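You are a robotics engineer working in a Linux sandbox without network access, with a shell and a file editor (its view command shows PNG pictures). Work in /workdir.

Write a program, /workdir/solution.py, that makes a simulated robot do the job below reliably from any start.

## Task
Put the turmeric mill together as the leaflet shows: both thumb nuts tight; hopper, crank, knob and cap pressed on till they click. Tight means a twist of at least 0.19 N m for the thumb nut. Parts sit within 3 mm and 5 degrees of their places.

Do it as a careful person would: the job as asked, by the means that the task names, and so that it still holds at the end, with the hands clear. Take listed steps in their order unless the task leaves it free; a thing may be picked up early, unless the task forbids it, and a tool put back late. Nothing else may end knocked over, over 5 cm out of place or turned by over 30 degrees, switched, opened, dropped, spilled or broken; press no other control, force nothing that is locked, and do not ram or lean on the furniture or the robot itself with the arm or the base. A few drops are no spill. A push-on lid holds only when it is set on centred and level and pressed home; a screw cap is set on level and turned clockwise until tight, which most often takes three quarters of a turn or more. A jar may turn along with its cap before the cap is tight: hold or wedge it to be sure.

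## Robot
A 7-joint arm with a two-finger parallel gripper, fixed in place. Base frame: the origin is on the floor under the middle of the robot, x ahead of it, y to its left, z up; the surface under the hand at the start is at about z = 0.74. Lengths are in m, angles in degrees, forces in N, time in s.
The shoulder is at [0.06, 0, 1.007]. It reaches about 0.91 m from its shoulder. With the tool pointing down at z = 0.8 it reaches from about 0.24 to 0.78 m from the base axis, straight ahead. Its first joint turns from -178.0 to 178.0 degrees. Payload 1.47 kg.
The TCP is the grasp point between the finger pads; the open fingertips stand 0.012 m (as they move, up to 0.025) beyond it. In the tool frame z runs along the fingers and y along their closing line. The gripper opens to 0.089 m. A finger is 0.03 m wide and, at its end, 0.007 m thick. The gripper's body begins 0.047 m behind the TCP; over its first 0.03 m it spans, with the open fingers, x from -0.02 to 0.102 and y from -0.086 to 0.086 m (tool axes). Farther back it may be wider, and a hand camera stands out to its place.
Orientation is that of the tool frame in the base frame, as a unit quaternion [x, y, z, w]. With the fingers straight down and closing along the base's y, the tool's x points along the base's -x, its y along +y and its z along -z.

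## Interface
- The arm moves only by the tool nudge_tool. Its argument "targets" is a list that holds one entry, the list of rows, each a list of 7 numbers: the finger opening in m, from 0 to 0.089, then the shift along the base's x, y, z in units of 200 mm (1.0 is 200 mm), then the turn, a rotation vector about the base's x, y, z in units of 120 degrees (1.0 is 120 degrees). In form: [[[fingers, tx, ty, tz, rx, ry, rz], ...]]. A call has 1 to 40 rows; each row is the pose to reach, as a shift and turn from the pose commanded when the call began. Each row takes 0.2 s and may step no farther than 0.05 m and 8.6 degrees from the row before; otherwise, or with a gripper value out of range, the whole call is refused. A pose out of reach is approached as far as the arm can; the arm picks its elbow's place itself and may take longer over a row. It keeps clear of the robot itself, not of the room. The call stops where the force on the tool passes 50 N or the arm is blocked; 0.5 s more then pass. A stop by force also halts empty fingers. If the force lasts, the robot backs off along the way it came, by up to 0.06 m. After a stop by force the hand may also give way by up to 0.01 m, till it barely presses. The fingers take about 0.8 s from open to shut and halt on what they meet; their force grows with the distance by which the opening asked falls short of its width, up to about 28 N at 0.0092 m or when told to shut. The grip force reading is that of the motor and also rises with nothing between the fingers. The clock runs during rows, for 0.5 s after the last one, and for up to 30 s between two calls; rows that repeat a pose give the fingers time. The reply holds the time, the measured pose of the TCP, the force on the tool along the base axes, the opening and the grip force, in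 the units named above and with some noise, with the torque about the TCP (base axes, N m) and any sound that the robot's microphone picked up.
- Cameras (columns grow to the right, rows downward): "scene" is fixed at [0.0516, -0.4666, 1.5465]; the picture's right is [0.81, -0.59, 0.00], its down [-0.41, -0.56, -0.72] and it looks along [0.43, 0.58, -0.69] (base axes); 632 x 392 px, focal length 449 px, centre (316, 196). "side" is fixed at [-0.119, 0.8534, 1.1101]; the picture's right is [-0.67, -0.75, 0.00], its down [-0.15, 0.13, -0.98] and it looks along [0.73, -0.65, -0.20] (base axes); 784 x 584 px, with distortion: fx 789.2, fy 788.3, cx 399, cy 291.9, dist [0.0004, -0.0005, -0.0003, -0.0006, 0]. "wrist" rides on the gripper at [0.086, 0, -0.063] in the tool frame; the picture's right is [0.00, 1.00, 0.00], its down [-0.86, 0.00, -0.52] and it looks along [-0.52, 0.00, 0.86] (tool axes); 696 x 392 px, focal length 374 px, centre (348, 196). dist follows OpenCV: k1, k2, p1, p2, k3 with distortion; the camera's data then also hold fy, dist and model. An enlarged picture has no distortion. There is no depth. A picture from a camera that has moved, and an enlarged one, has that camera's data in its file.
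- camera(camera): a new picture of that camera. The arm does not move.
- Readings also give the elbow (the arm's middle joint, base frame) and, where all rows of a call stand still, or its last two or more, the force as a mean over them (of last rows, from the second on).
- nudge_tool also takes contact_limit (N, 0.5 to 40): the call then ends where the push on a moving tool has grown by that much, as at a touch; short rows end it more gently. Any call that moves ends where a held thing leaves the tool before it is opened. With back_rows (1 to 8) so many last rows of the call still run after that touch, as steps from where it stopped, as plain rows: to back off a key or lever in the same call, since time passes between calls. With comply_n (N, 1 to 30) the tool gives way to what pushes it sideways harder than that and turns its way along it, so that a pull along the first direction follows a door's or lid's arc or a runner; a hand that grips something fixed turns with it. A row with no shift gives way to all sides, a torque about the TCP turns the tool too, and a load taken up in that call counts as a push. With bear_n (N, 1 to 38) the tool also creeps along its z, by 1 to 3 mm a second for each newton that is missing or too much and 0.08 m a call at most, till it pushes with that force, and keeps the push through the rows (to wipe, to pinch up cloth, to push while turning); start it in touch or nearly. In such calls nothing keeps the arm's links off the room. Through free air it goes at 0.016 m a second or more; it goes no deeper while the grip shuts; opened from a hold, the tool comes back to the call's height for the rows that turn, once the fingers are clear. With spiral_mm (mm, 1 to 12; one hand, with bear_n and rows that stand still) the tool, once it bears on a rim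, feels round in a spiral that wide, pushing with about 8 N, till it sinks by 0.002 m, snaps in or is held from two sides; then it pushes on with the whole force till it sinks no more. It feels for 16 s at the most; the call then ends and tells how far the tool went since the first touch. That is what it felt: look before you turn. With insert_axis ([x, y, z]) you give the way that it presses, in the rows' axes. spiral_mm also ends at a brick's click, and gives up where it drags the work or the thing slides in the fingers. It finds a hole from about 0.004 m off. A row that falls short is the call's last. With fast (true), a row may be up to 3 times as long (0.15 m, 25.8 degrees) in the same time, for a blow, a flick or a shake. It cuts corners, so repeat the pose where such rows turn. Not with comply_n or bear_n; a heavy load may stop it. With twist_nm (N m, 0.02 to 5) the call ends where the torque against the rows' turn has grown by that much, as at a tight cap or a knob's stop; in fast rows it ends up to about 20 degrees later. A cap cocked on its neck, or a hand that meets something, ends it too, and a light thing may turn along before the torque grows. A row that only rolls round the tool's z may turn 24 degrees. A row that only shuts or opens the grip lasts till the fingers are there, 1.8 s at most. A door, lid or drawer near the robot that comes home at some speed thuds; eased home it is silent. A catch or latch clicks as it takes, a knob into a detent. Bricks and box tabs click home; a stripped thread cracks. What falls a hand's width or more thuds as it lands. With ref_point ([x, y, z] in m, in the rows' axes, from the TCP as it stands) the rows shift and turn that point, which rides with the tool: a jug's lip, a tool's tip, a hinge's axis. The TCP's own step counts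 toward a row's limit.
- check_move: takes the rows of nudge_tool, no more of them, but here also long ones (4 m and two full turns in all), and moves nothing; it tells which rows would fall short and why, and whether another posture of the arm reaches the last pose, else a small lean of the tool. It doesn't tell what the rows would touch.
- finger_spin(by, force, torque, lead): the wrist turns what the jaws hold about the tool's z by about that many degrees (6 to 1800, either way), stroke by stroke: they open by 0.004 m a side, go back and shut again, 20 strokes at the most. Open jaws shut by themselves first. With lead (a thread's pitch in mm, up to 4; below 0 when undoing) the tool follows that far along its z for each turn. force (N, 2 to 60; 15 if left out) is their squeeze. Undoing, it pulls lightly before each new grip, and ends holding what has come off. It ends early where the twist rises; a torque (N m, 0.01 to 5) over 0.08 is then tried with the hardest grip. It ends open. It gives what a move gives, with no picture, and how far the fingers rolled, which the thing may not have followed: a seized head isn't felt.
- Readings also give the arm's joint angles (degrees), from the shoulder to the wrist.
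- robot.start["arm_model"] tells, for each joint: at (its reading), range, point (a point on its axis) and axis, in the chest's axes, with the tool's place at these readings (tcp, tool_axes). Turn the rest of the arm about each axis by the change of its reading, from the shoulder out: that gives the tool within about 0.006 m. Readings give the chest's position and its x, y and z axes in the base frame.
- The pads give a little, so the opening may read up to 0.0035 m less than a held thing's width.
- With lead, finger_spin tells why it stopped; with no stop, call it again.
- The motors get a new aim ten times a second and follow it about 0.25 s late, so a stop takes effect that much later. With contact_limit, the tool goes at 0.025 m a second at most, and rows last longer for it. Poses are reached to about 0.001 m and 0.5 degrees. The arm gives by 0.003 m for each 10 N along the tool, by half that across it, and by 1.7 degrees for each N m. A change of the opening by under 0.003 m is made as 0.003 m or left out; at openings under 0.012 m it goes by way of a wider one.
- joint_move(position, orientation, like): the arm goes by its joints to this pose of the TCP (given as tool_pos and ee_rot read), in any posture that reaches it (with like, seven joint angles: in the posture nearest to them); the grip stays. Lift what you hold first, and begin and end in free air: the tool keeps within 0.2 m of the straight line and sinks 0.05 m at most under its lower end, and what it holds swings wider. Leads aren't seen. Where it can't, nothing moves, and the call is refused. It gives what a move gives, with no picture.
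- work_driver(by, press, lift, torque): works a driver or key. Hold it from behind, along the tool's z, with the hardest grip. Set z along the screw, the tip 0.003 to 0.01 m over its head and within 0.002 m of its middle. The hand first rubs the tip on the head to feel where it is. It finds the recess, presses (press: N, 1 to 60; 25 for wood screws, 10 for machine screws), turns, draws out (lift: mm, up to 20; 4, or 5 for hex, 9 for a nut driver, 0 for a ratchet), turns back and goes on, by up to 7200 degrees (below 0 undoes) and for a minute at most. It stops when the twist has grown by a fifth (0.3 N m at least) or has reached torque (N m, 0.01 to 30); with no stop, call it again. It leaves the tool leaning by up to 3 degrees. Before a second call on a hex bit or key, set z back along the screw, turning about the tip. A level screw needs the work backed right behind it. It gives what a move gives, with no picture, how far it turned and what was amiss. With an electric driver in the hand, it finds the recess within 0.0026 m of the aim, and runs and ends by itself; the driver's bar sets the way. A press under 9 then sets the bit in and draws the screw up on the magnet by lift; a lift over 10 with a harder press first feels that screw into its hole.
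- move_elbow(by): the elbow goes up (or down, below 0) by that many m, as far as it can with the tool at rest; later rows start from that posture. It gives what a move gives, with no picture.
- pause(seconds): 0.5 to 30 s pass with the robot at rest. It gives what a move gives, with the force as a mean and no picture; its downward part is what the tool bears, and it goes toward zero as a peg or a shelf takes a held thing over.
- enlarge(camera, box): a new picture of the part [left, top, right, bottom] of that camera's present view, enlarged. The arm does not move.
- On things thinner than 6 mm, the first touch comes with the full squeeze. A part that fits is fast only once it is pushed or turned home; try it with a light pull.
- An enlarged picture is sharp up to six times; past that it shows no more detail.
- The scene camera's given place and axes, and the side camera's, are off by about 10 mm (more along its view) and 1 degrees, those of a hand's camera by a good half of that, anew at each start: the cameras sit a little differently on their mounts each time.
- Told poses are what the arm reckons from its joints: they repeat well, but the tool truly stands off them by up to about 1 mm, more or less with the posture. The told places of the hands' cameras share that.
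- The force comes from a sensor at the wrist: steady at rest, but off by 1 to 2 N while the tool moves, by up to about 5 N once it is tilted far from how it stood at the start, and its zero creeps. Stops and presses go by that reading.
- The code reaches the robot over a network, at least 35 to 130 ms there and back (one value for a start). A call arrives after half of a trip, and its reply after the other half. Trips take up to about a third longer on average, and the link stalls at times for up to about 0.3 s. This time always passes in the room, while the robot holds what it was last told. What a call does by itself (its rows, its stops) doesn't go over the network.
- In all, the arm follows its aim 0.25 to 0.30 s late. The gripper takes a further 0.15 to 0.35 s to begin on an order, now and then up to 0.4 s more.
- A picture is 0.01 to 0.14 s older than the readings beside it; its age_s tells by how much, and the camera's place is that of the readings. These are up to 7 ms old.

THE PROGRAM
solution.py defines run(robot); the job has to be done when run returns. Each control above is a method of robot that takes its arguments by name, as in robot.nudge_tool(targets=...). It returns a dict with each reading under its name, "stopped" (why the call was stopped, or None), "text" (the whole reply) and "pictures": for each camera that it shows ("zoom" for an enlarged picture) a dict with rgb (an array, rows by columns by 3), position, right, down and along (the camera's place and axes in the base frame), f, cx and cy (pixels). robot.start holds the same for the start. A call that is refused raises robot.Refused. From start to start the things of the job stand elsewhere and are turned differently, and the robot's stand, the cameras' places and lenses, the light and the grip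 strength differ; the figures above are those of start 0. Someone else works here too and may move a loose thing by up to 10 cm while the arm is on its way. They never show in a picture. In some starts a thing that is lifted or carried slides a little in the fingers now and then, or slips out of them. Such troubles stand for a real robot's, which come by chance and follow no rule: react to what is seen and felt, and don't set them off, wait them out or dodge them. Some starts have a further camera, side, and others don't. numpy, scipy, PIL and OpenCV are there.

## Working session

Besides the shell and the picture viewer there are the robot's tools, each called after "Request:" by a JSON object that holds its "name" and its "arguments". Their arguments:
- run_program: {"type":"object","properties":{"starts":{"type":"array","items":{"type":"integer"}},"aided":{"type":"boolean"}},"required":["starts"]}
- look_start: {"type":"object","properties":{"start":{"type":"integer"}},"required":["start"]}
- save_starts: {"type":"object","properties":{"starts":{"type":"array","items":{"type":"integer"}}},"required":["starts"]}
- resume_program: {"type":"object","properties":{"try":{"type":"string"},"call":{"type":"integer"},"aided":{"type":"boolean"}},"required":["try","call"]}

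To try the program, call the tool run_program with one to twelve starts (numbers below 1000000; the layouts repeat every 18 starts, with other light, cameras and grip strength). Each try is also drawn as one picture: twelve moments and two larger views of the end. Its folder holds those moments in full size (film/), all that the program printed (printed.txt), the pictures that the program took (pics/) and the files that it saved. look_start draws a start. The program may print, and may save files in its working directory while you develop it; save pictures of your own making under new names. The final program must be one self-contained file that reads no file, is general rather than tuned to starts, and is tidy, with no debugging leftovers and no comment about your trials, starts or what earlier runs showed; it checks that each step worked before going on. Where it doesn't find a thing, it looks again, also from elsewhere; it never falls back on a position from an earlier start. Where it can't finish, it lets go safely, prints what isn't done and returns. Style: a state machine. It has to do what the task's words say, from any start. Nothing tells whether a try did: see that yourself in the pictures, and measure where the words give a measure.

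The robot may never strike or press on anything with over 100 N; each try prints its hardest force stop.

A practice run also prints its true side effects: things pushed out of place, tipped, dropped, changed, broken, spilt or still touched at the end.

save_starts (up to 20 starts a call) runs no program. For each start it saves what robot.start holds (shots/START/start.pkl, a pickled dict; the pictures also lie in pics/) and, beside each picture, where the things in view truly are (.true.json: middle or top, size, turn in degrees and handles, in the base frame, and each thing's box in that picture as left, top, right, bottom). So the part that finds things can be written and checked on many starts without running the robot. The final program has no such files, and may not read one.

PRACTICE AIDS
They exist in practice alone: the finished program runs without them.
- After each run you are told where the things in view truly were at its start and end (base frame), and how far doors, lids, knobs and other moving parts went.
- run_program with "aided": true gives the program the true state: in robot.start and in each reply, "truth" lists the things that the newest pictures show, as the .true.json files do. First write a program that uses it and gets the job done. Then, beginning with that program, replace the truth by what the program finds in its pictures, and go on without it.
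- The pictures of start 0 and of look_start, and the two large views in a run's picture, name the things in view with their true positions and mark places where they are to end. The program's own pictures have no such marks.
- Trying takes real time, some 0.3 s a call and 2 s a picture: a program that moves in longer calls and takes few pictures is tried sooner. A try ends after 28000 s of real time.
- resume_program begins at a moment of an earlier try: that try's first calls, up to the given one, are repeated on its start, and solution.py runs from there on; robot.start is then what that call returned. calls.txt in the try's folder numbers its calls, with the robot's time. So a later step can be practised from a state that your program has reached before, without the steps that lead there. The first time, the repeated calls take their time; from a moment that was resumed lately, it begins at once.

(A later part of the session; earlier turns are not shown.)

```bash
cd /workdir && cat dev/p5_plan.py dev/p7_hand.py
```

```text
# ---------------------------------------------------------------- planning moves and grips

ALL_LEANS = range(-40, 60, 5)


def hand_boxes(opening):
    """The hand as boxes in the tool's frame, for its half with positive y: low corner, high corner."""
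    tip, gap = tip_length(opening) / MM, opening / 2 / MM
    return MM * np.array([[-15, gap, tip - 8, 15, gap + 7, tip],
                          [-15, gap, tip - 38, 15, gap + 13, tip - 8],
                          [-15, 14, -50, 15, gap + 42, tip - 38],
                          [-20, -50, -77, 20, 50, tip - 72],
                          [-38, -55, -150, 38, 55, -72],
                          [-56, -30, -130, 0, 30, -78],
                          [20, -16, -120, 102, 16, -47]])


def finger_shape(opening):
    x0, y0, _, x1, y1, _ = hand_boxes(opening)[1] / MM
    tip = tip_length(opening) / MM
    return Shape(box(x0, x1, y0 - 0.5, y1, -50, tip), box(x0, x1, -y1, 0.5 - y0, -50, tip))


def lowest(boxes, tool):
    """The height of each box's lowest corner."""
    middle, half = (boxes[:, :3] + boxes[:, 3:]) / 2, (boxes[:, 3:] - boxes[:, :3]) / 2
    up = tool.R[2]
    return tool.p[2] + middle @ [up[0], -abs(up[1]), up[2]] - half @ np.abs(up)


def box_gap(boxes, Q):
    """The least distance between boxes and points, up to 0.05 m; negative for a point inside."""
    outside = np.maximum(boxes[:, None, :3] - Q, Q - boxes[:, None, 3:])
    return (np.linalg.norm(np.maximum(outside, 0), axis=2) + np.minimum(outside.max(2), 0)).min(initial=0.05)


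def room(boxes, tool, points):
    """The least distance between the hand and the points."""
    Q = tool.inner(points)
    Q = Q[(np.abs(Q) < [0.16, 0.14, 0.2]).all(1)]
    Q[:, 1] = np.abs(Q[:, 1])
    return box_gap(boxes, Q)


def clearance(tool, boxes, points, load):
    """How near the hand and its load (a shape and its pose in the hand, or None) come to the points or the table."""
    gap = min(room(boxes, tool, points), lowest(boxes, tool).min() - TABLE_Z)
    if load:
        shape, pose = load[0], tool @ load[1]
        gap = min(gap, box_gap(np.r_[shape.low, shape.high][None], pose.inner(points)),
                  pose.outer(shape.hull)[:, 2].min() - TABLE_Z)
    return gap


class Setback(Exception):
    """A step that did not go as planned."""


def grip_pose(point, width, dip, R, offset):
    """The tool's pose with the point between the pads and the fingertips' lowest corner dip below it."""
    slope = R[2, 0]
    aside = np.clip(15 * slope + offset, -10, 10) * MM
    depth = (dip + aside * slope - 15 * MM * abs(slope)) / -R[2, 2]
    return Pose(point + R @ [aside, 0, depth - tip_length(width)], R)


def closings(part, holds):
    """The holds on a part as it rests, each with the hand's yaws at which the jaws close level on it."""
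    if abs(part.pose.axis[2]) > 0.9:
        return [(hold, part.pose.yaw + np.arange(hold.spin, hold.spin + 360, hold.step)) for hold in holds]
    along = heading(part.pose.axis)
    spin = heading(part.pose.R.T @ level(along + 90)) - 90
    across = [(hold, (along, along + 180)) for hold in holds if abs(wrap(spin - hold.spin, hold.step)) < 10]
    ends = Hold(tuple(part.shape.middle / MM), np.ptp(part.points @ level(along)) / MM, 6)
    return across + [(ends, (along - 90, along + 90))] * int(ends.width < 70)


@dataclass
class Grip:
    """One way to take a part. tool and point are in the part's frame."""
    tool: Pose
    point: np.ndarray
    width: float
    opening: float
    lean: float
    askew: float
    cost: float

    def on(self, part):
        """The tool's pose at a part that rests."""
        return (part.pose @ self.tool).turned(self.askew * UP, part.pose.outer(self.point))

    def leans_for(self, tilt):
        """The hand's leans at which the part's axis has this tilt (None: the one it had when it was taken)."""
        axis = tool_attitude(0, self.lean) @ self.tool.R[2]
        if tilt is None:
            return [self.lean]
        now = math.degrees(math.atan2(axis[0], axis[2]))
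        leans = {round(self.lean + wrap(side * tilt - now), 1) for side in (-1, 1)}
        return [lean for lean in leans if -50 < lean < 60 and abs(axis[1]) < 0.3]


class Planner:
    """Finds postures, grips and ways that keep the arm clear of given points."""

    LINK_RADIUS = 0.055

    def __init__(self, arm):
        self.arm, self.kinematics = arm, arm.kinematics
        self.failed = []

    def link_room(self, joints, points):
        links = self.kinematics.links(joints)
        gap = cdist(links, points[::3]).min(initial=1.0)
        return min(gap, links[:, 2].min() - TABLE_Z) - self.LINK_RADIUS

    def posture(self, tool, boxes, points, margin):
        """Joint angles for a pose in which all stays clear, or None."""
        if lowest(boxes[2:], tool).min() < TABLE_Z + 6 * MM or room(boxes, tool, points) < margin:
            return None
        joints = self.kinematics.solve(tool)
        return joints if joints is not None and self.link_room(joints, points) > 0.01 else None

    def ascent(self, tool, height):
        """Poses from this one up to a height, drawn in toward the shoulder as far as reach asks; or None."""
        inward = unit((self.kinematics.shoulder - tool.p) * [1, 1, 0])
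        poses, drawn = [tool], 0.0
        for rise in np.linspace(0, height - tool.p[2], 1 + max(0, math.ceil((height - tool.p[2]) / 0.03)))[1:]:
            while self.kinematics.solve(tool.shifted(rise * UP + drawn * inward)) is None:
                drawn += 0.01
                if drawn > rise / 2:
                    return None
            poses.append(tool.shifted(rise * UP + drawn * inward))
        return poses

    def strain(self, tool, opening, points, rise):
        """How awkward it is to come down to a pose from rise above it; None where the arm cannot."""
        boxes = hand_boxes(opening)
        joints = self.posture(tool, boxes, points, 2 * MM)
        if joints is None or self.kinematics.solve(tool.shifted(rise * UP)) is None:
            return None
        gap = min(room(boxes, tool.shifted(height * UP), points) for height in np.arange(0, rise, 0.015))
        if gap < 2 * MM:
            return None
        return abs(joints[6]) / 150 + (max(joints[3] - 140, 0) + max(20 - joints[5], 0)) / 20 + 12 * MM / min(gap, 0.03)

    def grips(self, part, holds, leans, points, offsets=(0,)):
        """The ways in which the hand can take a part, the easiest first. An offset (mm) takes it by the pads' edge."""
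        found = []
        for hold, yaws in closings(part, holds):
            point, width, askew = np.array(hold.point) * MM, hold.width * MM, math.radians(abs(hold.askew))
            if askew and cdist([part.middle], points).min() < part.shape.size / 2 + 5 * MM:
                continue
            span = width / math.cos(askew) + 0.03 * math.tan(askew)
            dip = min(hold.dip * MM, part.pose.outer(point)[2] - part.points[:, 2].min() - 1.5 * MM)
            for yaw, lean, offset in itertools.product(yaws, leans, offsets):
                tool = grip_pose(part.pose.outer(point), width, dip, tool_attitude(yaw, lean), offset)
                cost = abs(lean) / 10 + 3 * (hold is not holds[0]) + 5 * sum(tool.near(bad, 0.008, 25) for bad in self.failed)
                if room(hand_boxes(width)[3:], tool, part.points) < 3 * MM:
                    continue
                for spare, narrow in ((16 * MM, 0), (8 * MM, 1)):
                    grip = Grip(part.pose.inverse() @ tool, point, width, min(span + spare, WIDE_OPEN), lean, hold.askew,
                                cost + narrow)
                    strain = self.strain(grip.on(part), grip.opening, points, hover_height(part, tool))
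                    if strain is not None:
                        grip.cost += strain
                        found.append(grip)
                        if strain < 2.5:
                            break
        return sorted(found, key=lambda grip: grip.cost)

    def swing_room(self, start, end, boxes, points, load):
        count = 2 + int(np.abs((end - start) * [1, 1, 1, 1, 0.5, 0.5, 0.25]).max() / 1.5)
        least = 1.0
        for joints in np.linspace(start, end, count):
            tool = self.kinematics.forward(np.radians(joints))[0]
            least = min(least, clearance(tool, boxes, points, load), self.link_room(joints, points))
        return least

    def travel(self, goal, boxes, points, load=None):
        """Takes the tool to a pose: up as far as needed, across by the joints, and down."""
        arm = self.arm
        ways = []
        for height in min(arm.aim.p[2], goal.p[2]) + np.arange(0, 0.34, 0.03):
            up, down = self.ascent(arm.aim, height), self.ascent(goal, height)
            if up and down:
                start, end = self.kinematics.solve(up[-1]) if up[1:] else arm.joints, self.kinematics.solve(down[-1])
                if end is not None:
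                    gaps = [clearance(pose, boxes, points, load) for leg in (up, down) for pose in leg
                            if np.linalg.norm((pose.p - leg[0].p)[:2]) > 0]
                    gap = min([self.swing_room(start, end, boxes, points, load), *gaps])
                    ways.append((gap, len(ways), up, down, end))
                    if ways[-1][0] > 0.03:
                        break
        if not ways or max(ways)[0] < 0.008:
            raise Setback("no clear way for the arm")
        _, _, up, down, end = max(ways)
        stopped = (up[1:] and arm.send(up[1:])) or arm.swing(down[-1], end) or arm.send([*down[::-1], goal])
        if stopped:
            raise Setback(f"the arm was stopped on its way ({stopped})")

    @staticmethod
    def routes(start, goal, points):
        """Corners of ways between two places: up, across by way of a bend, up or down, and across again.

        Those come first that stay low and over bare table, where a fall does the least harm.
        """
        routes = []
        for z in start[2] + np.array([0, 0.03, 0.07, 0.12]):
            around = [goal + reach * level(angle) for reach in (0.11, 0.15) for angle in range(0, 360, 30)]
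            for stage in around if goal[2] > z + 0.03 else [goal]:
                for aside in (0, 0.06, -0.06, 0.14, -0.14, 0.24, -0.24):
                    bend = (start + stage) / 2 + aside * level(heading(stage - start) + 90)
                    routes.append([start, *([x, y, z] for x, y, _ in (start, bend, stage)), stage, goal])
        routes = np.array(routes)
        legs = np.diff(routes, axis=1)
        marks = routes[:, :-1, None] + legs[:, :, None] * np.linspace(0.05, 0.95, 8)[:, None]
        crowded = ramp(cKDTree(points[::3, :2]).query(marks[..., :2])[0], 0.06, 0.02)
        harm = ((marks[..., 2] - TABLE_Z) * (1 + 3 * crowded)).mean(2) * np.linalg.norm(legs, axis=2)
        return routes[np.argsort(harm.sum(1))]

    def rows_along(self, corners, start, goal):
        """Poses along a route. The hand turns on the way across, in the sense that its last joint allows."""
        yaws = [tilt_and_yaw(pose.R)[1] for pose in (start, goal)]
        middles = [heading(pose.p - self.kinematics.shoulder) - 180 for pose in (start, goal)]
        first, last = (middle + wrap(yaw - middle) for yaw, middle in zip(yaws, middles))
        tilt = turn_vector(turn([0, 0, first - last]) @ goal.R @ start.R.T)
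        lengths = np.linalg.norm(np.diff(corners, axis=0), axis=1)
        shares = [0, 0, (lengths[1] + MM) / (lengths[1] + lengths[2] + 2 * MM), 1, 1, 1]
        rows = []
        for k, length in enumerate(lengths):
            angle = (shares[k + 1] - shares[k]) * (abs(last - first) + np.linalg.norm(tilt))
            count = math.ceil(max(length / 0.025, angle / 8))
            for gone in [*np.linspace(0, 1, count + 1)[1:], 1] if count else []:
                share = shares[k] + gone * (shares[k + 1] - shares[k])
                rows.append(Pose(corners[k] + gone * (corners[k + 1] - corners[k]),
                                 turn([0, 0, share * (last - first)]) @ turn(share * tilt) @ start.R))
        return rows

    def passable(self, rows, boxes, points, load):
        """Whether the arm can follow the rows with everything clear. It may start and end in a narrow place."""
        ends = [(pose.p, clearance(pose, boxes, points, load) - MM) for pose in (self.arm.aim, rows[-1])]
        for pose in rows:
            margin = min(0.012, *(gap + max(np.linalg.norm(pose.p - p) - 0.07, 0) / 4 for p, gap in ends))
            if clearance(pose, boxes, points, load) < margin:
                return False
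        before = self.arm.joints
        for pose in rows:
            joints = self.kinematics.solve(pose)
            if joints is None or abs(joints[6] - before[6]) > 90 or self.link_room(joints, points) < 0.01:
                return False
            before = joints
        return True

    def convey(self, goal, boxes, points, load):
        """Takes the tool and its load to a pose by the safest route that is open, else high over everything."""
        arm = self.arm
        for corners in self.routes(arm.aim.p, goal.p, points)[:400]:
            rows = self.rows_along(corners, arm.aim, goal)
            if self.passable(rows, boxes, points, load):
                stopped = arm.send(rows)
                if stopped:
                    raise Setback(f"the arm was stopped on its way ({stopped})")
                break
        if not arm.aim.near(goal, MM, 1):
            self.travel(goal, boxes, points, load)


def hover_height(part, tool):
    """How far above its grip the hand stops to look at a part."""
    return part.points[:, 2].max() + 0.03 - lowest(hand_boxes(0.04), tool).min()


# ---------------------------------------------------------------- the part in the hand

class Hand:
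    """Takes one part at a time, and knows how it sits between the fingers."""

    def __init__(self, arm, planner, bench):
        self.arm, self.planner, self.bench = arm, planner, bench
        self.part = self.grip = self.grasp = None

    @property
    def pose(self):
        return self.arm.pose @ self.grasp

    @property
    def holds(self):
        return self.part is not None and self.arm.width > self.arm.opening + 2.5 * MM

    def check(self):
        if not self.holds:
            raise Setback(f"the {self.part.kind.name} slipped out of the fingers")

    def grasp_at(self, part, grip):
        """Comes down on a part from above it and grips it."""
        arm, tool = self.arm, grip.on(part)
        opening = arm.opening
        arm.line(tool.shifted(UP * (arm.aim.p[2] - tool.p[2] - 0.018)), rest=0)
        arm.line(tool, step=0.01, contact_limit=5)
        self.planner.failed.append(tool)
        if arm.pose.gap(tool)[0] > 2.5 * MM:
            raise Setback(f"the fingers met something beside the {part.kind.name}")
        arm.set_opening(grip.width - 12 * MM)
        if abs(arm.width - grip.width) > 3.5 * MM:
            arm.set_opening(opening)
            raise Setback(f"what the fingers met is not as wide as the {part.kind.name}")
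        self.planner.failed.pop()
        self.part, self.grip = part, grip
        self.grasp = grip.tool.inverse().shifted(arm.pose.inner(tool.p) * [1, 0, 1])
        self.bench.things.remove(part)
        part.loose = True

    def take(self, part, grip):
        """Grips a part and lifts it over the things that lie about."""
        self.grasp_at(part, grip)
        tops = [thing.points[:, 2].max() for thing in self.bench.things if thing.loose and thing.kind is not SPINDLE]
        rise = max([self.bench.table_z + 0.025, *tops]) + 0.012 - part.points[:, 2].min()
        tool = self.arm.aim
        rows = self.planner.ascent(tool, tool.p[2] + max(rise, 0.03)) or [tool.shifted(0.03 * UP)]
        self.arm.send([tool.shifted(0.01 * UP), *rows[1:], rows[-1]])
        self.check()

    def regard(self, suspicious=False):
        """Measures how the part sits in the fingers: as it was gripped, or else slid down and tipped."""
        shape, point = self.part.shape, self.grip.point
        view = self.arm.look(self.pose.outer(shape.middle), 1.3 * shape.size + 0.02)
        screens = self.bench.screens([view])
        axes = view.tool.R @ tool_attitude(0, self.grip.lean).T
        swivel = 3 if self.part.kind is CRANK else 0.1
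        before = view.tool @ self.grasp

        def fitted(start, across, down, pitch):
            pose, support = fit([view], shape, start, (across, 0.5, down, 0.1, pitch, swivel), screens=screens,
                                pivot=point, axes=axes)
            shift = (pose.outer(point) - before.outer(point)) / MM
            oddness = 0.04 * np.linalg.norm(shift[:2]) + max(0.05 * shift[2], -0.01 * shift[2])
            return support - oddness - 0.01 * min(pose.gap(before)[1], 8), np.linalg.norm(shift), pose

        # One picture hardly tells a shift across the fingers from one along them, so these are tried apart.
        merit, shift, pose = fitted(before, 2, 0, 0.3)
        if suspicious or shift > 1.1 or merit < 0.5:
            slid = [fitted(before.turned(pitch * axes[:, 1], before.outer(point)).shifted(-sag * MM * UP), 0.2, 3, 4)
                    for sag in (0, 4, 8) for pitch in (-14, -7, 0, 7, 14)]
            merit, shift, pose = max([(max(merit + 0.05 * (shift < 1.1), 0.45), shift, pose), *slid], key=lambda t: t[0])
        self.grasp = view.tool.inverse() @ pose
        return merit

    def carry(self, pose):
        """Brings the part to a pose through free air."""
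        self.planner.convey(pose @ self.grasp.inverse(), hand_boxes(self.arm.width), self.bench.points(),
                            (self.part.shape, self.grasp))
        self.check()

    def move(self, pose, **options):
        """Moves the part straight to a pose. Returns why it stopped, if it did."""
        stopped = self.arm.line(pose @ self.grasp.inverse(), **options)
        self.check()
        return stopped

    def follow(self, poses, **options):
        """Moves the part through poses that lie close together."""
        self.arm.send([pose @ self.grasp.inverse() for pose in (*poses, poses[-1])], **options)
        self.check()

    def let_go(self, rise):
        """Opens a little and rises. The part is noted where it was left."""
        part, part.pose = self.part, self.pose
        self.arm.set_opening(self.grip.width + 8 * MM)
        self.bench.things.append(part)
        self.part = None
        self.arm.shift(rise * UP, step=0.02)
```

```bash
cd /workdir && cat dev/p6_bench.py
```

```text
# ---------------------------------------------------------------- what is where

# Points of the table that the hand looks at, each with the hand's yaw and lean.
OVERVIEWS = [(0.5, 0.38, -160, 20), (0.76, 0.36, -160, 40), (0.78, 0.03, -180, 40),
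             (0.76, -0.28, -200, 40), (0.5, -0.26, -200, 20), (0.5, 0.06, -180, 20)]
OTHER_OVERVIEWS = [(0.42, -0.38, -110, 15), (0.7, -0.42, -110, 25), (0.72, -0.05, -110, 20), (0.44, -0.05, -90, 15),
                   (0.44, 0.18, -270, 15), (0.74, 0.18, -250, 20), (0.66, 0.48, -240, 25), (0.4, 0.48, -240, 15)]


def on_bench(point):
    return 0.2 < point[0] < 1.0 and abs(point[1]) < 0.68


def overlap(a, b):
    """Whether two things would fill the same part of the table."""
    if np.linalg.norm((a.middle - b.middle)[:2]) > a.shape.size + b.shape.size:
        return False
    plans = [cv2.convexHull(np.float32(thing.points[:, :2] / MM)) for thing in (a, b)]
    return cv2.intersectConvexConvex(*plans)[0] > 0.25 * min(cv2.contourArea(plan) for plan in plans)


class Bench:
    """Keeps track of the mill and of the things around it."""

    LEAST_SCORE = 0.25
    SURE_SCORE = 0.62

    def __init__(self, arm, planner):
        self.arm, self.planner = arm, planner
        self.things = []
        self.mill = None
        self.surveyed = False
        self.table_z = TABLE_Z
        self.table_shade = None
        self.clutter = np.empty((0, 3))
        self.wanted = Counter([HOLDER, *(job.kind for job in JOBS)])
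        self.mistaken = []
        self.fallen = set()

    def points(self, *but):
        """Points on everything that the arm has to keep clear of."""
        return np.vstack([self.clutter] + [thing.points for thing in self.things if thing not in but])

    def screens(self, views, *but):
        """What may hide a thing in the views."""
        return [(thing.shape, thing.pose) for thing in self.things
                if thing not in but and any(view.shows(view.project(thing.points[::10])).any() for view in views)]

    def loose(self, kind):
        """The loose things of a kind, the surest first."""
        return sorted((thing for thing in self.things if thing.kind is kind and thing.loose), key=lambda t: -t.score)

    def fitted(self, kind):
        return next(thing for thing in self.things if thing.kind is kind and not thing.loose)

    def nearest(self, part):
        """The loose thing of a part's kind that lies where the part lay, or None."""
        return next((thing for thing in self.loose(part.kind) if thing is part or overlap(thing, part)), None)

    def seat(self, job):
        """A part's place on the mill. That of the knob goes round with the crank."""
        if job.kind is KNOB:
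            crank = self.fitted(CRANK).pose
            return upright([*crank.outer([PIN_X * MM, 0, 0])[:2], self.table_z + job.seat[2] * MM], self.mill.pose.yaw)
        return self.mill.pose @ Pose(np.array(job.seat) * MM)

    def finder(self, view):
        screens = [(thing.shape, thing.pose) for thing in self.things if not thing.loose]
        return Finder(view, self.table_shade, self.table_z, screens)

    def stand_off(self, point, distance, attitudes, row=-6.0):
        """Takes the empty hand to the first of the attitudes from which it sees a point. Tells if there was one."""
        boxes, points = hand_boxes(self.arm.opening), self.points()
        for yaw, lean in attitudes:
            tool = self.arm.facing(point, distance, tool_attitude(yaw, lean), row)
            if self.planner.posture(tool, boxes, points, 0.02) is not None:
                self.planner.travel(tool, boxes, points)
                return True
        return False

    def overview(self, stations):
        """Pictures of the table from high up."""
        self.arm.set_opening(WIDE_OPEN)
        return [self.arm.look() for x, y, yaw, lean in stations
                if self.stand_off(np.array([x, y, self.table_z]), 0.43, [(yaw, lean), (yaw, lean + 10)], row=0)]

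    def survey(self):
        """Finds the mill, the leaflet and the parts, and measures how the hand camera sits."""
        views, found = [], []
        for stations in (OVERVIEWS, OTHER_OVERVIEWS):
            views += self.overview(stations)
            self.table_shade = np.median(np.vstack([shades(view)[60:260:4, 150:550:4].reshape(-1, 3) for view in views]), 0)
            found = [claim for view in views for claim in
                     self.finder(view).search(MILL.shape, MILL.colour, Pose(), range(-146, -33, 8), on_bench)]
            if any(score > self.LEAST_SCORE for score, _ in found):
                break
        else:
            raise Setback("the mill is not to be seen")
        self.mill = Thing(MILL, max(found, key=lambda claim: claim[0])[1], loose=False)
        self.things = [self.mill]
        self.find_leaflet(views)
        self.calibrate()
        self.find_leaflet(views)
        self.take_stock(views)
        self.find_clutter(views)
        self.surveyed = True

    def find_leaflet(self, views):
        """The leaflet is known by its picture of the mill from above."""
        self.things = [thing for thing in self.things if thing.kind is not LEAFLET]
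        found = [(0.0, None)]
        for finder in map(self.finder, views):
            for score, pose in finder.search(LEAFLET_PLAN, LEAFLET.colour, LEAFLET_STANCE, range(-138, -41, 8), on_bench):
                if score > 0.1:
                    found.append(fit([finder.view], LEAFLET.shape, pose, (20, 20, 0, 0, 0, 10), (12, 8, 5, 3, 2),
                                     finder.screens)[::-1])
        support, pose = max(found, key=lambda claim: claim[0])
        if support > 0.4:
            self.things.append(Thing(LEAFLET, pose, support, loose=False))

    def calibrate(self):
        """Looks at the mill from all round, and finds the camera's mount with which these views agree."""
        arm, mill, views, sightings = self.arm, self.mill, [], []
        for yaw, lean in ((-90, 0), (-130, 35), (-180, 5), (-230, 35), (-270, 0), (-180, 45)):
            if self.stand_off(mill.pose.outer([0, 0, 0.06]), 0.3, [(yaw, lean), (yaw, lean + 10)]):
                views.append(arm.look())
                finder = Finder(views[-1], self.table_shade, self.table_z)
                found = finder.search(MILL.shape, MILL.colour, Pose(), mill.pose.yaw + np.arange(-3, 4, 3),
                                      lambda point: np.linalg.norm((point - mill.middle)[:2]) < 0.07)
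                pose = max(found, key=lambda claim: claim[0], default=(0, mill.pose))[1]
                pose, support = fit(views[-1:], MILL.shape, pose, (10, 10, 10, 1, 1, 2), (6, 5, 4, 3, 2, 1.5, 1, 0.7),
                                    finder.screens)
                if support > 0.45:
                    sightings.append((views[-1].told, views[-1].camera.inverse() @ pose))
        if len(sightings) < 3:
            raise Setback("the mill is not plain enough in the pictures")

        def placed(x):
            return Pose(x[:3] * MM, turn(x[3:6])), upright(mill.pose.p + x[6:9] * MM, mill.pose.yaw + x[9])

        def misses(x):
            mount, pose = placed(x)
            marks = MILL.shape.hull[::400]
            gaps = [(told @ mount @ seen).outer(marks) - pose.outer(marks) for told, seen in sightings]
            return np.r_[np.ravel(gaps) / MM, x[:3] / 10, x[3:6], x[8] / 2]

        mount, pose = placed(least_squares(misses, np.zeros(10), loss="soft_l1").x)
        arm.mount.p, arm.mount.R = mount.p, mount.R
        mill.pose, mill.score = fit(views, MILL.shape, pose, (2, 2, 1, 0, 0, 1), (2, 1.2, 0.7, 0.5), mount=arm.mount)
        self.table_z = mill.pose.p[2]
        if mill.score < 0.4:
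            raise Setback("the views of the mill do not agree")

    def claims(self, finder, kinds, within=on_bench):
        """Yields every thing of these kinds that a view might show."""
        for kind in kinds:
            tilts = kind.tilts if kind in self.fallen else () if kind is SPINDLE else kind.tilts[:1]
            for tilt in tilts:
                yaws = range(0, (kind.period if tilt % 180 == 0 else 360) or 1, 10)
                for score, pose in finder.search(kind.shape, kind.colour, kind.stance(tilt), yaws, within):
                    yield Thing(kind, pose, score)

    def doubtful(self, claim):
        """Whether a claim lies among clutter, or where a like one has proved wrong."""
        like = [thing.points for thing in self.mistaken if thing.kind is claim.kind and abs(thing.tilt - claim.tilt) < 20]
        return cdist([claim.middle[:2]], np.vstack([self.clutter, *like])[:, :2]).min(initial=1.0) < 0.015

    def confirm(self, thing, finders):
        """Judges a known thing anew. It takes a near view to rule it out."""
        finders = [finder for finder in finders
                   if Outline(finder.view, thing.shape, thing.pose, self.screens([finder.view], thing)).share > 0.75]
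        if finders:
            score, pose = max((finder.judge(thing.shape, thing.kind.colour, thing.pose, thing.turns) for finder in finders),
                              key=lambda verdict: verdict[0])
            if score > self.LEAST_SCORE or any(finder.view.pixel_size(thing.middle) < 0.7 * MM for finder in finders):
                thing.score, thing.pose = score, pose
            else:
                thing.score = min(thing.score, 0.4)

    def agreeing(self, claims, known):
        """The claims that go together best: no two meet, and only the surest may be more than are wanted."""
        worth = {claim: (claim.score + 0.1 * (claim in known) + 0.25 * claim.studied) ** 3 for claim in claims
                 if claim.score > self.LEAST_SCORE and not overlap(claim, self.mill)}
        meet = lru_cache(maxsize=None)(overlap)

        def taken(chosen, first, surplus_score):
            for claim in sorted(worth, key=lambda thing: (thing.kind is not first, -worth[thing])):
                surplus = sum(thing.kind is claim.kind for thing in chosen) >= self.wanted[claim.kind]
                if (claim.score > surplus_score or not surplus) and not any(meet(claim, thing) for thing in chosen):
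                    chosen.append(claim)
            return chosen

        choices = [taken([], first, math.inf) for first in (None, *+self.wanted)]
        return taken(max(choices, key=lambda chosen: sum(map(worth.get, chosen))), None, self.SURE_SCORE)

    def take_stock(self, views, picky=True):
        """Brings the loose things up to date."""
        finders = [self.finder(view) for view in views]
        known = [thing for thing in self.things if thing.loose and not self.in_holder(thing)]
        spindles = [thing for thing in self.things if self.in_holder(thing)]
        for thing in known:
            self.confirm(thing, finders)
        claims = [claim for finder in finders for claim in self.claims(finder, +self.wanted)
                  if claim.score > self.SURE_SCORE or not (picky and self.doubtful(claim))]
        self.things = [thing for thing in self.things if not thing.loose]
        for thing in self.agreeing(known + claims, known):
            self.things.append(thing)
            self.clutter = self.clutter[cdist(self.clutter[:, :2], thing.points[::8, :2]).min(1) > 0.025]
        if self.wanted[SPINDLE]:
            for holder in self.loose(HOLDER):
                self.look_into(holder, views, spindles)

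    def look_into(self, holder, views, known):
        """Notes the spindle if it stands in the holder."""
        pose, screens = upright(holder.pose.p + 4 * MM * UP), self.screens(views)
        spindle = next((thing for thing in known if thing.pose.gap(pose)[0] < 4 * MM), Thing(SPINDLE, pose, 0))
        scores = [fit([view], SPINDLE.shape, pose, (2, 2, 0, 1, 1, 0), screens=screens)[1] for view in views
                  if Outline(view, SPINDLE.shape, pose, screens).share > 0.65]
        spindle.score = max(scores, default=spindle.score)
        if spindle.score > 0.35:
            self.things.append(spindle)

    def in_holder(self, thing):
        return thing.kind is SPINDLE and thing.loose and thing.tilt < 20 and thing.pose.p[2] > self.table_z + 2 * MM

    def find_clutter(self, views):
        """Marks the room that is taken up by things which are no part of the job."""
        steps = np.arange(0.25, 1.0, 0.012), np.arange(-0.75, 0.75, 0.012), self.table_z + np.arange(0.01, 0.13, 0.02)
        grid = np.stack(np.meshgrid(*steps, indexing="ij"), -1)
        seen, filled = np.zeros(grid.shape[:3], bool), np.ones(grid.shape[:3], bool)
        for finder in map(self.finder, views):
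            odd = np.uint8((finder.strength > 0.25) | (np.abs(finder.contrast) > 0.3))
            odd = widened(cv2.morphologyEx(odd, cv2.MORPH_OPEN, np.ones((3, 3))), 6)
            pixels = finder.view.project(grid)
            shown = finder.view.shows(pixels) & (finder.view.sample(finder.free, pixels) > 0.5)
            seen |= shown
            filled &= ~shown | (finder.view.sample(odd, pixels) > 0)
        filled[:, :, 0] &= seen[:, :, 0]
        points = grid[np.logical_and.accumulate(filled, 2)]
        self.clutter = points[cdist(points[:, :2], self.points()[::8, :2]).min(1) > 0.06]

    def searches(self, point):
        """Yields ever more views: those at hand, of the table about a point from three sides, and of all of it."""
        if point is not None:
            yield []
            self.arm.set_opening(WIDE_OPEN)
            point = np.array([point[0], point[1], self.table_z])
            outward = heading(point - self.arm.kinematics.shoulder) - 180
            for side in (0, 80, -80):
                if self.stand_off(point, 0.36, [(outward + side, lean) for lean in (20, 35, 45)]):
                    yield [self.arm.look()]
        yield self.overview(OVERVIEWS)
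        yield self.overview(OTHER_OVERVIEWS)

    def view_of(self, part, side):
        """An enlarged picture of a part on the mill, from the near side, the far side or the front."""
        yaws = sorted((self.mill.pose.yaw + yaw for yaw in (0, 180)),
                      key=lambda yaw: abs(wrap(yaw - tilt_and_yaw(self.arm.aim.R)[1])))
        leans = (15,) if part.kind in (SPACER, CONE_BURR) else (-15, 0) if part.pose.p[2] > self.table_z + 0.13 else (0,)
        attitudes = list(itertools.product((yaws, yaws[::-1], [self.mill.pose.yaw - 90, *yaws])[side], leans))
        if not any(self.stand_off(part.middle, distance, attitudes) for distance in (0.2, 0.26, 0.33)):
            raise Setback(f"the {part.kind.name} cannot be looked at")
        return self.arm.look(part.middle, 1.2 * part.shape.size + 0.03)

    def locate(self, part, views, rises):
        """Fits a part on the mill, at its seat's height or, with several views, at any. Returns its pose and support."""
        slack = (3, 3, 3 * (len(views) > 1), 0.5, 0.5, 2 * part.turns)
        fits = [fit(views, part.shape, part.pose.shifted(rise * MM * UP), slack, screens=self.screens(views, part),
                    pivot=np.zeros(3)) for rise in rises]
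        return max(fits, key=lambda result: result[1] - min(20 * result[0].gap(part.pose)[0], 0.15))

    def measure(self, part, highest):
        """Where a part sits on the mill, up to so many mm over its seat; None if it is not to be made out.

        One view will do if it shows the part in its seat. Otherwise more are taken, which tell its height too.
        """
        views = [self.view_of(part, 0)]
        pose, support = self.locate(part, views, [0])
        if support > 0.45 and pose.gap(part.pose)[0] < 1.5 * MM:
            return pose
        for side in (1, 2):
            views.append(self.view_of(part, side))
            pose, support = self.locate(part, views, np.arange(0, highest + 4, 4))
            if support > 0.45:
                return pose
        return None

    def sway(self, peg, top, load):
        """How far a peg's top stands from its place; nothing if it is not plain to see."""
        view = self.arm.look(top - 0.01 * UP, 0.06)
        screens = [*self.screens([view], self.fitted(peg.owner)), load]
        found = [(0.5, 0, np.zeros(3))]
        for x, y in itertools.product(np.arange(-peg.play, peg.play + 1, 2.5) * MM, repeat=2):
            pose, support = fit([view], peg.shape, Pose(top + [x, y, 0]), (2, 2, 0, 0, 0, 0), (2, 1.2, 0.7, 0.5), screens)
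            if support > 0.5 and Outline(view, peg.shape, pose, screens).share > 0.55:
                found.append((support - 8 * np.linalg.norm(pose.p - top), len(found), pose.p - top))
        return max(found)[2]

    def follow_crank(self, part):
        """Finds where on its circle the crank, or the knob on it, stands. Tells whether it was seen."""
        view, axis = self.view_of(part, 0), self.mill.pose.p
        for angles in (range(-6, 7, 3), range(-45, 46, 3), range(-180, 180, 3)):
            screens = self.screens([view], part, self.fitted(CRANK))
            poses = [part.pose.turned(angle * UP, axis) for angle in angles]
            fits = [fit([view], part.shape, pose, (2, 2, 0, 0, 0, 2 * part.turns), screens=screens) for pose in poses
                    if Outline(view, part.shape, pose, screens).share > 0.5]
            pose, support = max(fits, key=lambda result: result[1], default=(None, 0))
            if support > 0.52:
                part.pose = pose
                return True
            view = self.arm.look()
        return False

    def study(self, thing):
        """Looks at a fallen part closely from two sides, and settles in which stance it rests. Returns the support."""
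        shape, middle, views = thing.shape, thing.middle, []
        outward = heading(middle - self.arm.kinematics.shoulder) - 180
        self.arm.set_opening(WIDE_OPEN)
        for side in (45, -45, 135, -135, 0):
            attitudes = [(outward + side, lean) for lean in (0, 15, 30, 45)]
            if len(views) < 2 and self.stand_off(middle, 0.17 + 1.2 * shape.size, attitudes):
                view = self.arm.look(middle, 1.5 * shape.size + 0.03)
                if Outline(view, shape, thing.pose, self.screens([view], thing)).share > 0.5:
                    views.append(view)
        screens, verdicts = self.screens(views, thing), [(0, 0, thing.pose)]
        for finder in map(self.finder, views):
            for claim in (thing, *self.claims(finder, [thing.kind], lambda p: math.dist(p, middle) < 0.7 * shape.size + 0.01)):
                pose, support = fit(views, shape, claim.pose, (5, 5, 0.3, 0, 0, 8 * claim.turns), (4, 3, 2, 1.2, 0.7, 0.5), screens)
                verdicts.append((support * np.mean([explained(view, shape, pose, screens) for view in views]), support, pose))
        _, thing.score, thing.pose = max(verdicts, key=lambda verdict: verdict[0])
        thing.studied = True
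        return thing.score

    def examine(self, thing):
        """Fits a thing at rest in an enlarged picture. Returns the share of its edges that is seen."""
        view = self.arm.look(thing.middle, 1.3 * thing.shape.size + 0.02)
        tip = 2 * self.in_holder(thing)
        thing.pose, support = fit([view], thing.shape, thing.pose, (5, 5, 0.3, tip, tip, 5 * thing.turns),
                                  screens=self.screens([view], thing))
        return support

    def free_spots(self, part, points):
        """Places within easy reach where a part can be put down, the nearest first."""
        lane = self.mill.pose.outer([[0, y, 0] for y in np.arange(-0.16, 0, 0.01)])[:, :2]
        spots = np.array([self.arm.kinematics.shoulder * [1, 1, 0] + self.table_z * UP + reach * level(angle)
                          for reach in np.arange(0.38, 0.62, 0.03) for angle in range(-45, 46, 3)])
        gaps = cdist(spots[:, :2], np.vstack([points[::2, :2], lane])).min(1) - part.shape.size / 2
        order = np.argsort(np.linalg.norm(spots - part.middle, axis=1) - 6 * np.minimum(gaps, 0.07))
        chosen = []
        for spot in spots[order][gaps[order] > 0.025]:
            if all(np.linalg.norm(spot - other) > 0.06 for other in chosen):
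                chosen.append(spot)
        return chosen[:4]
```

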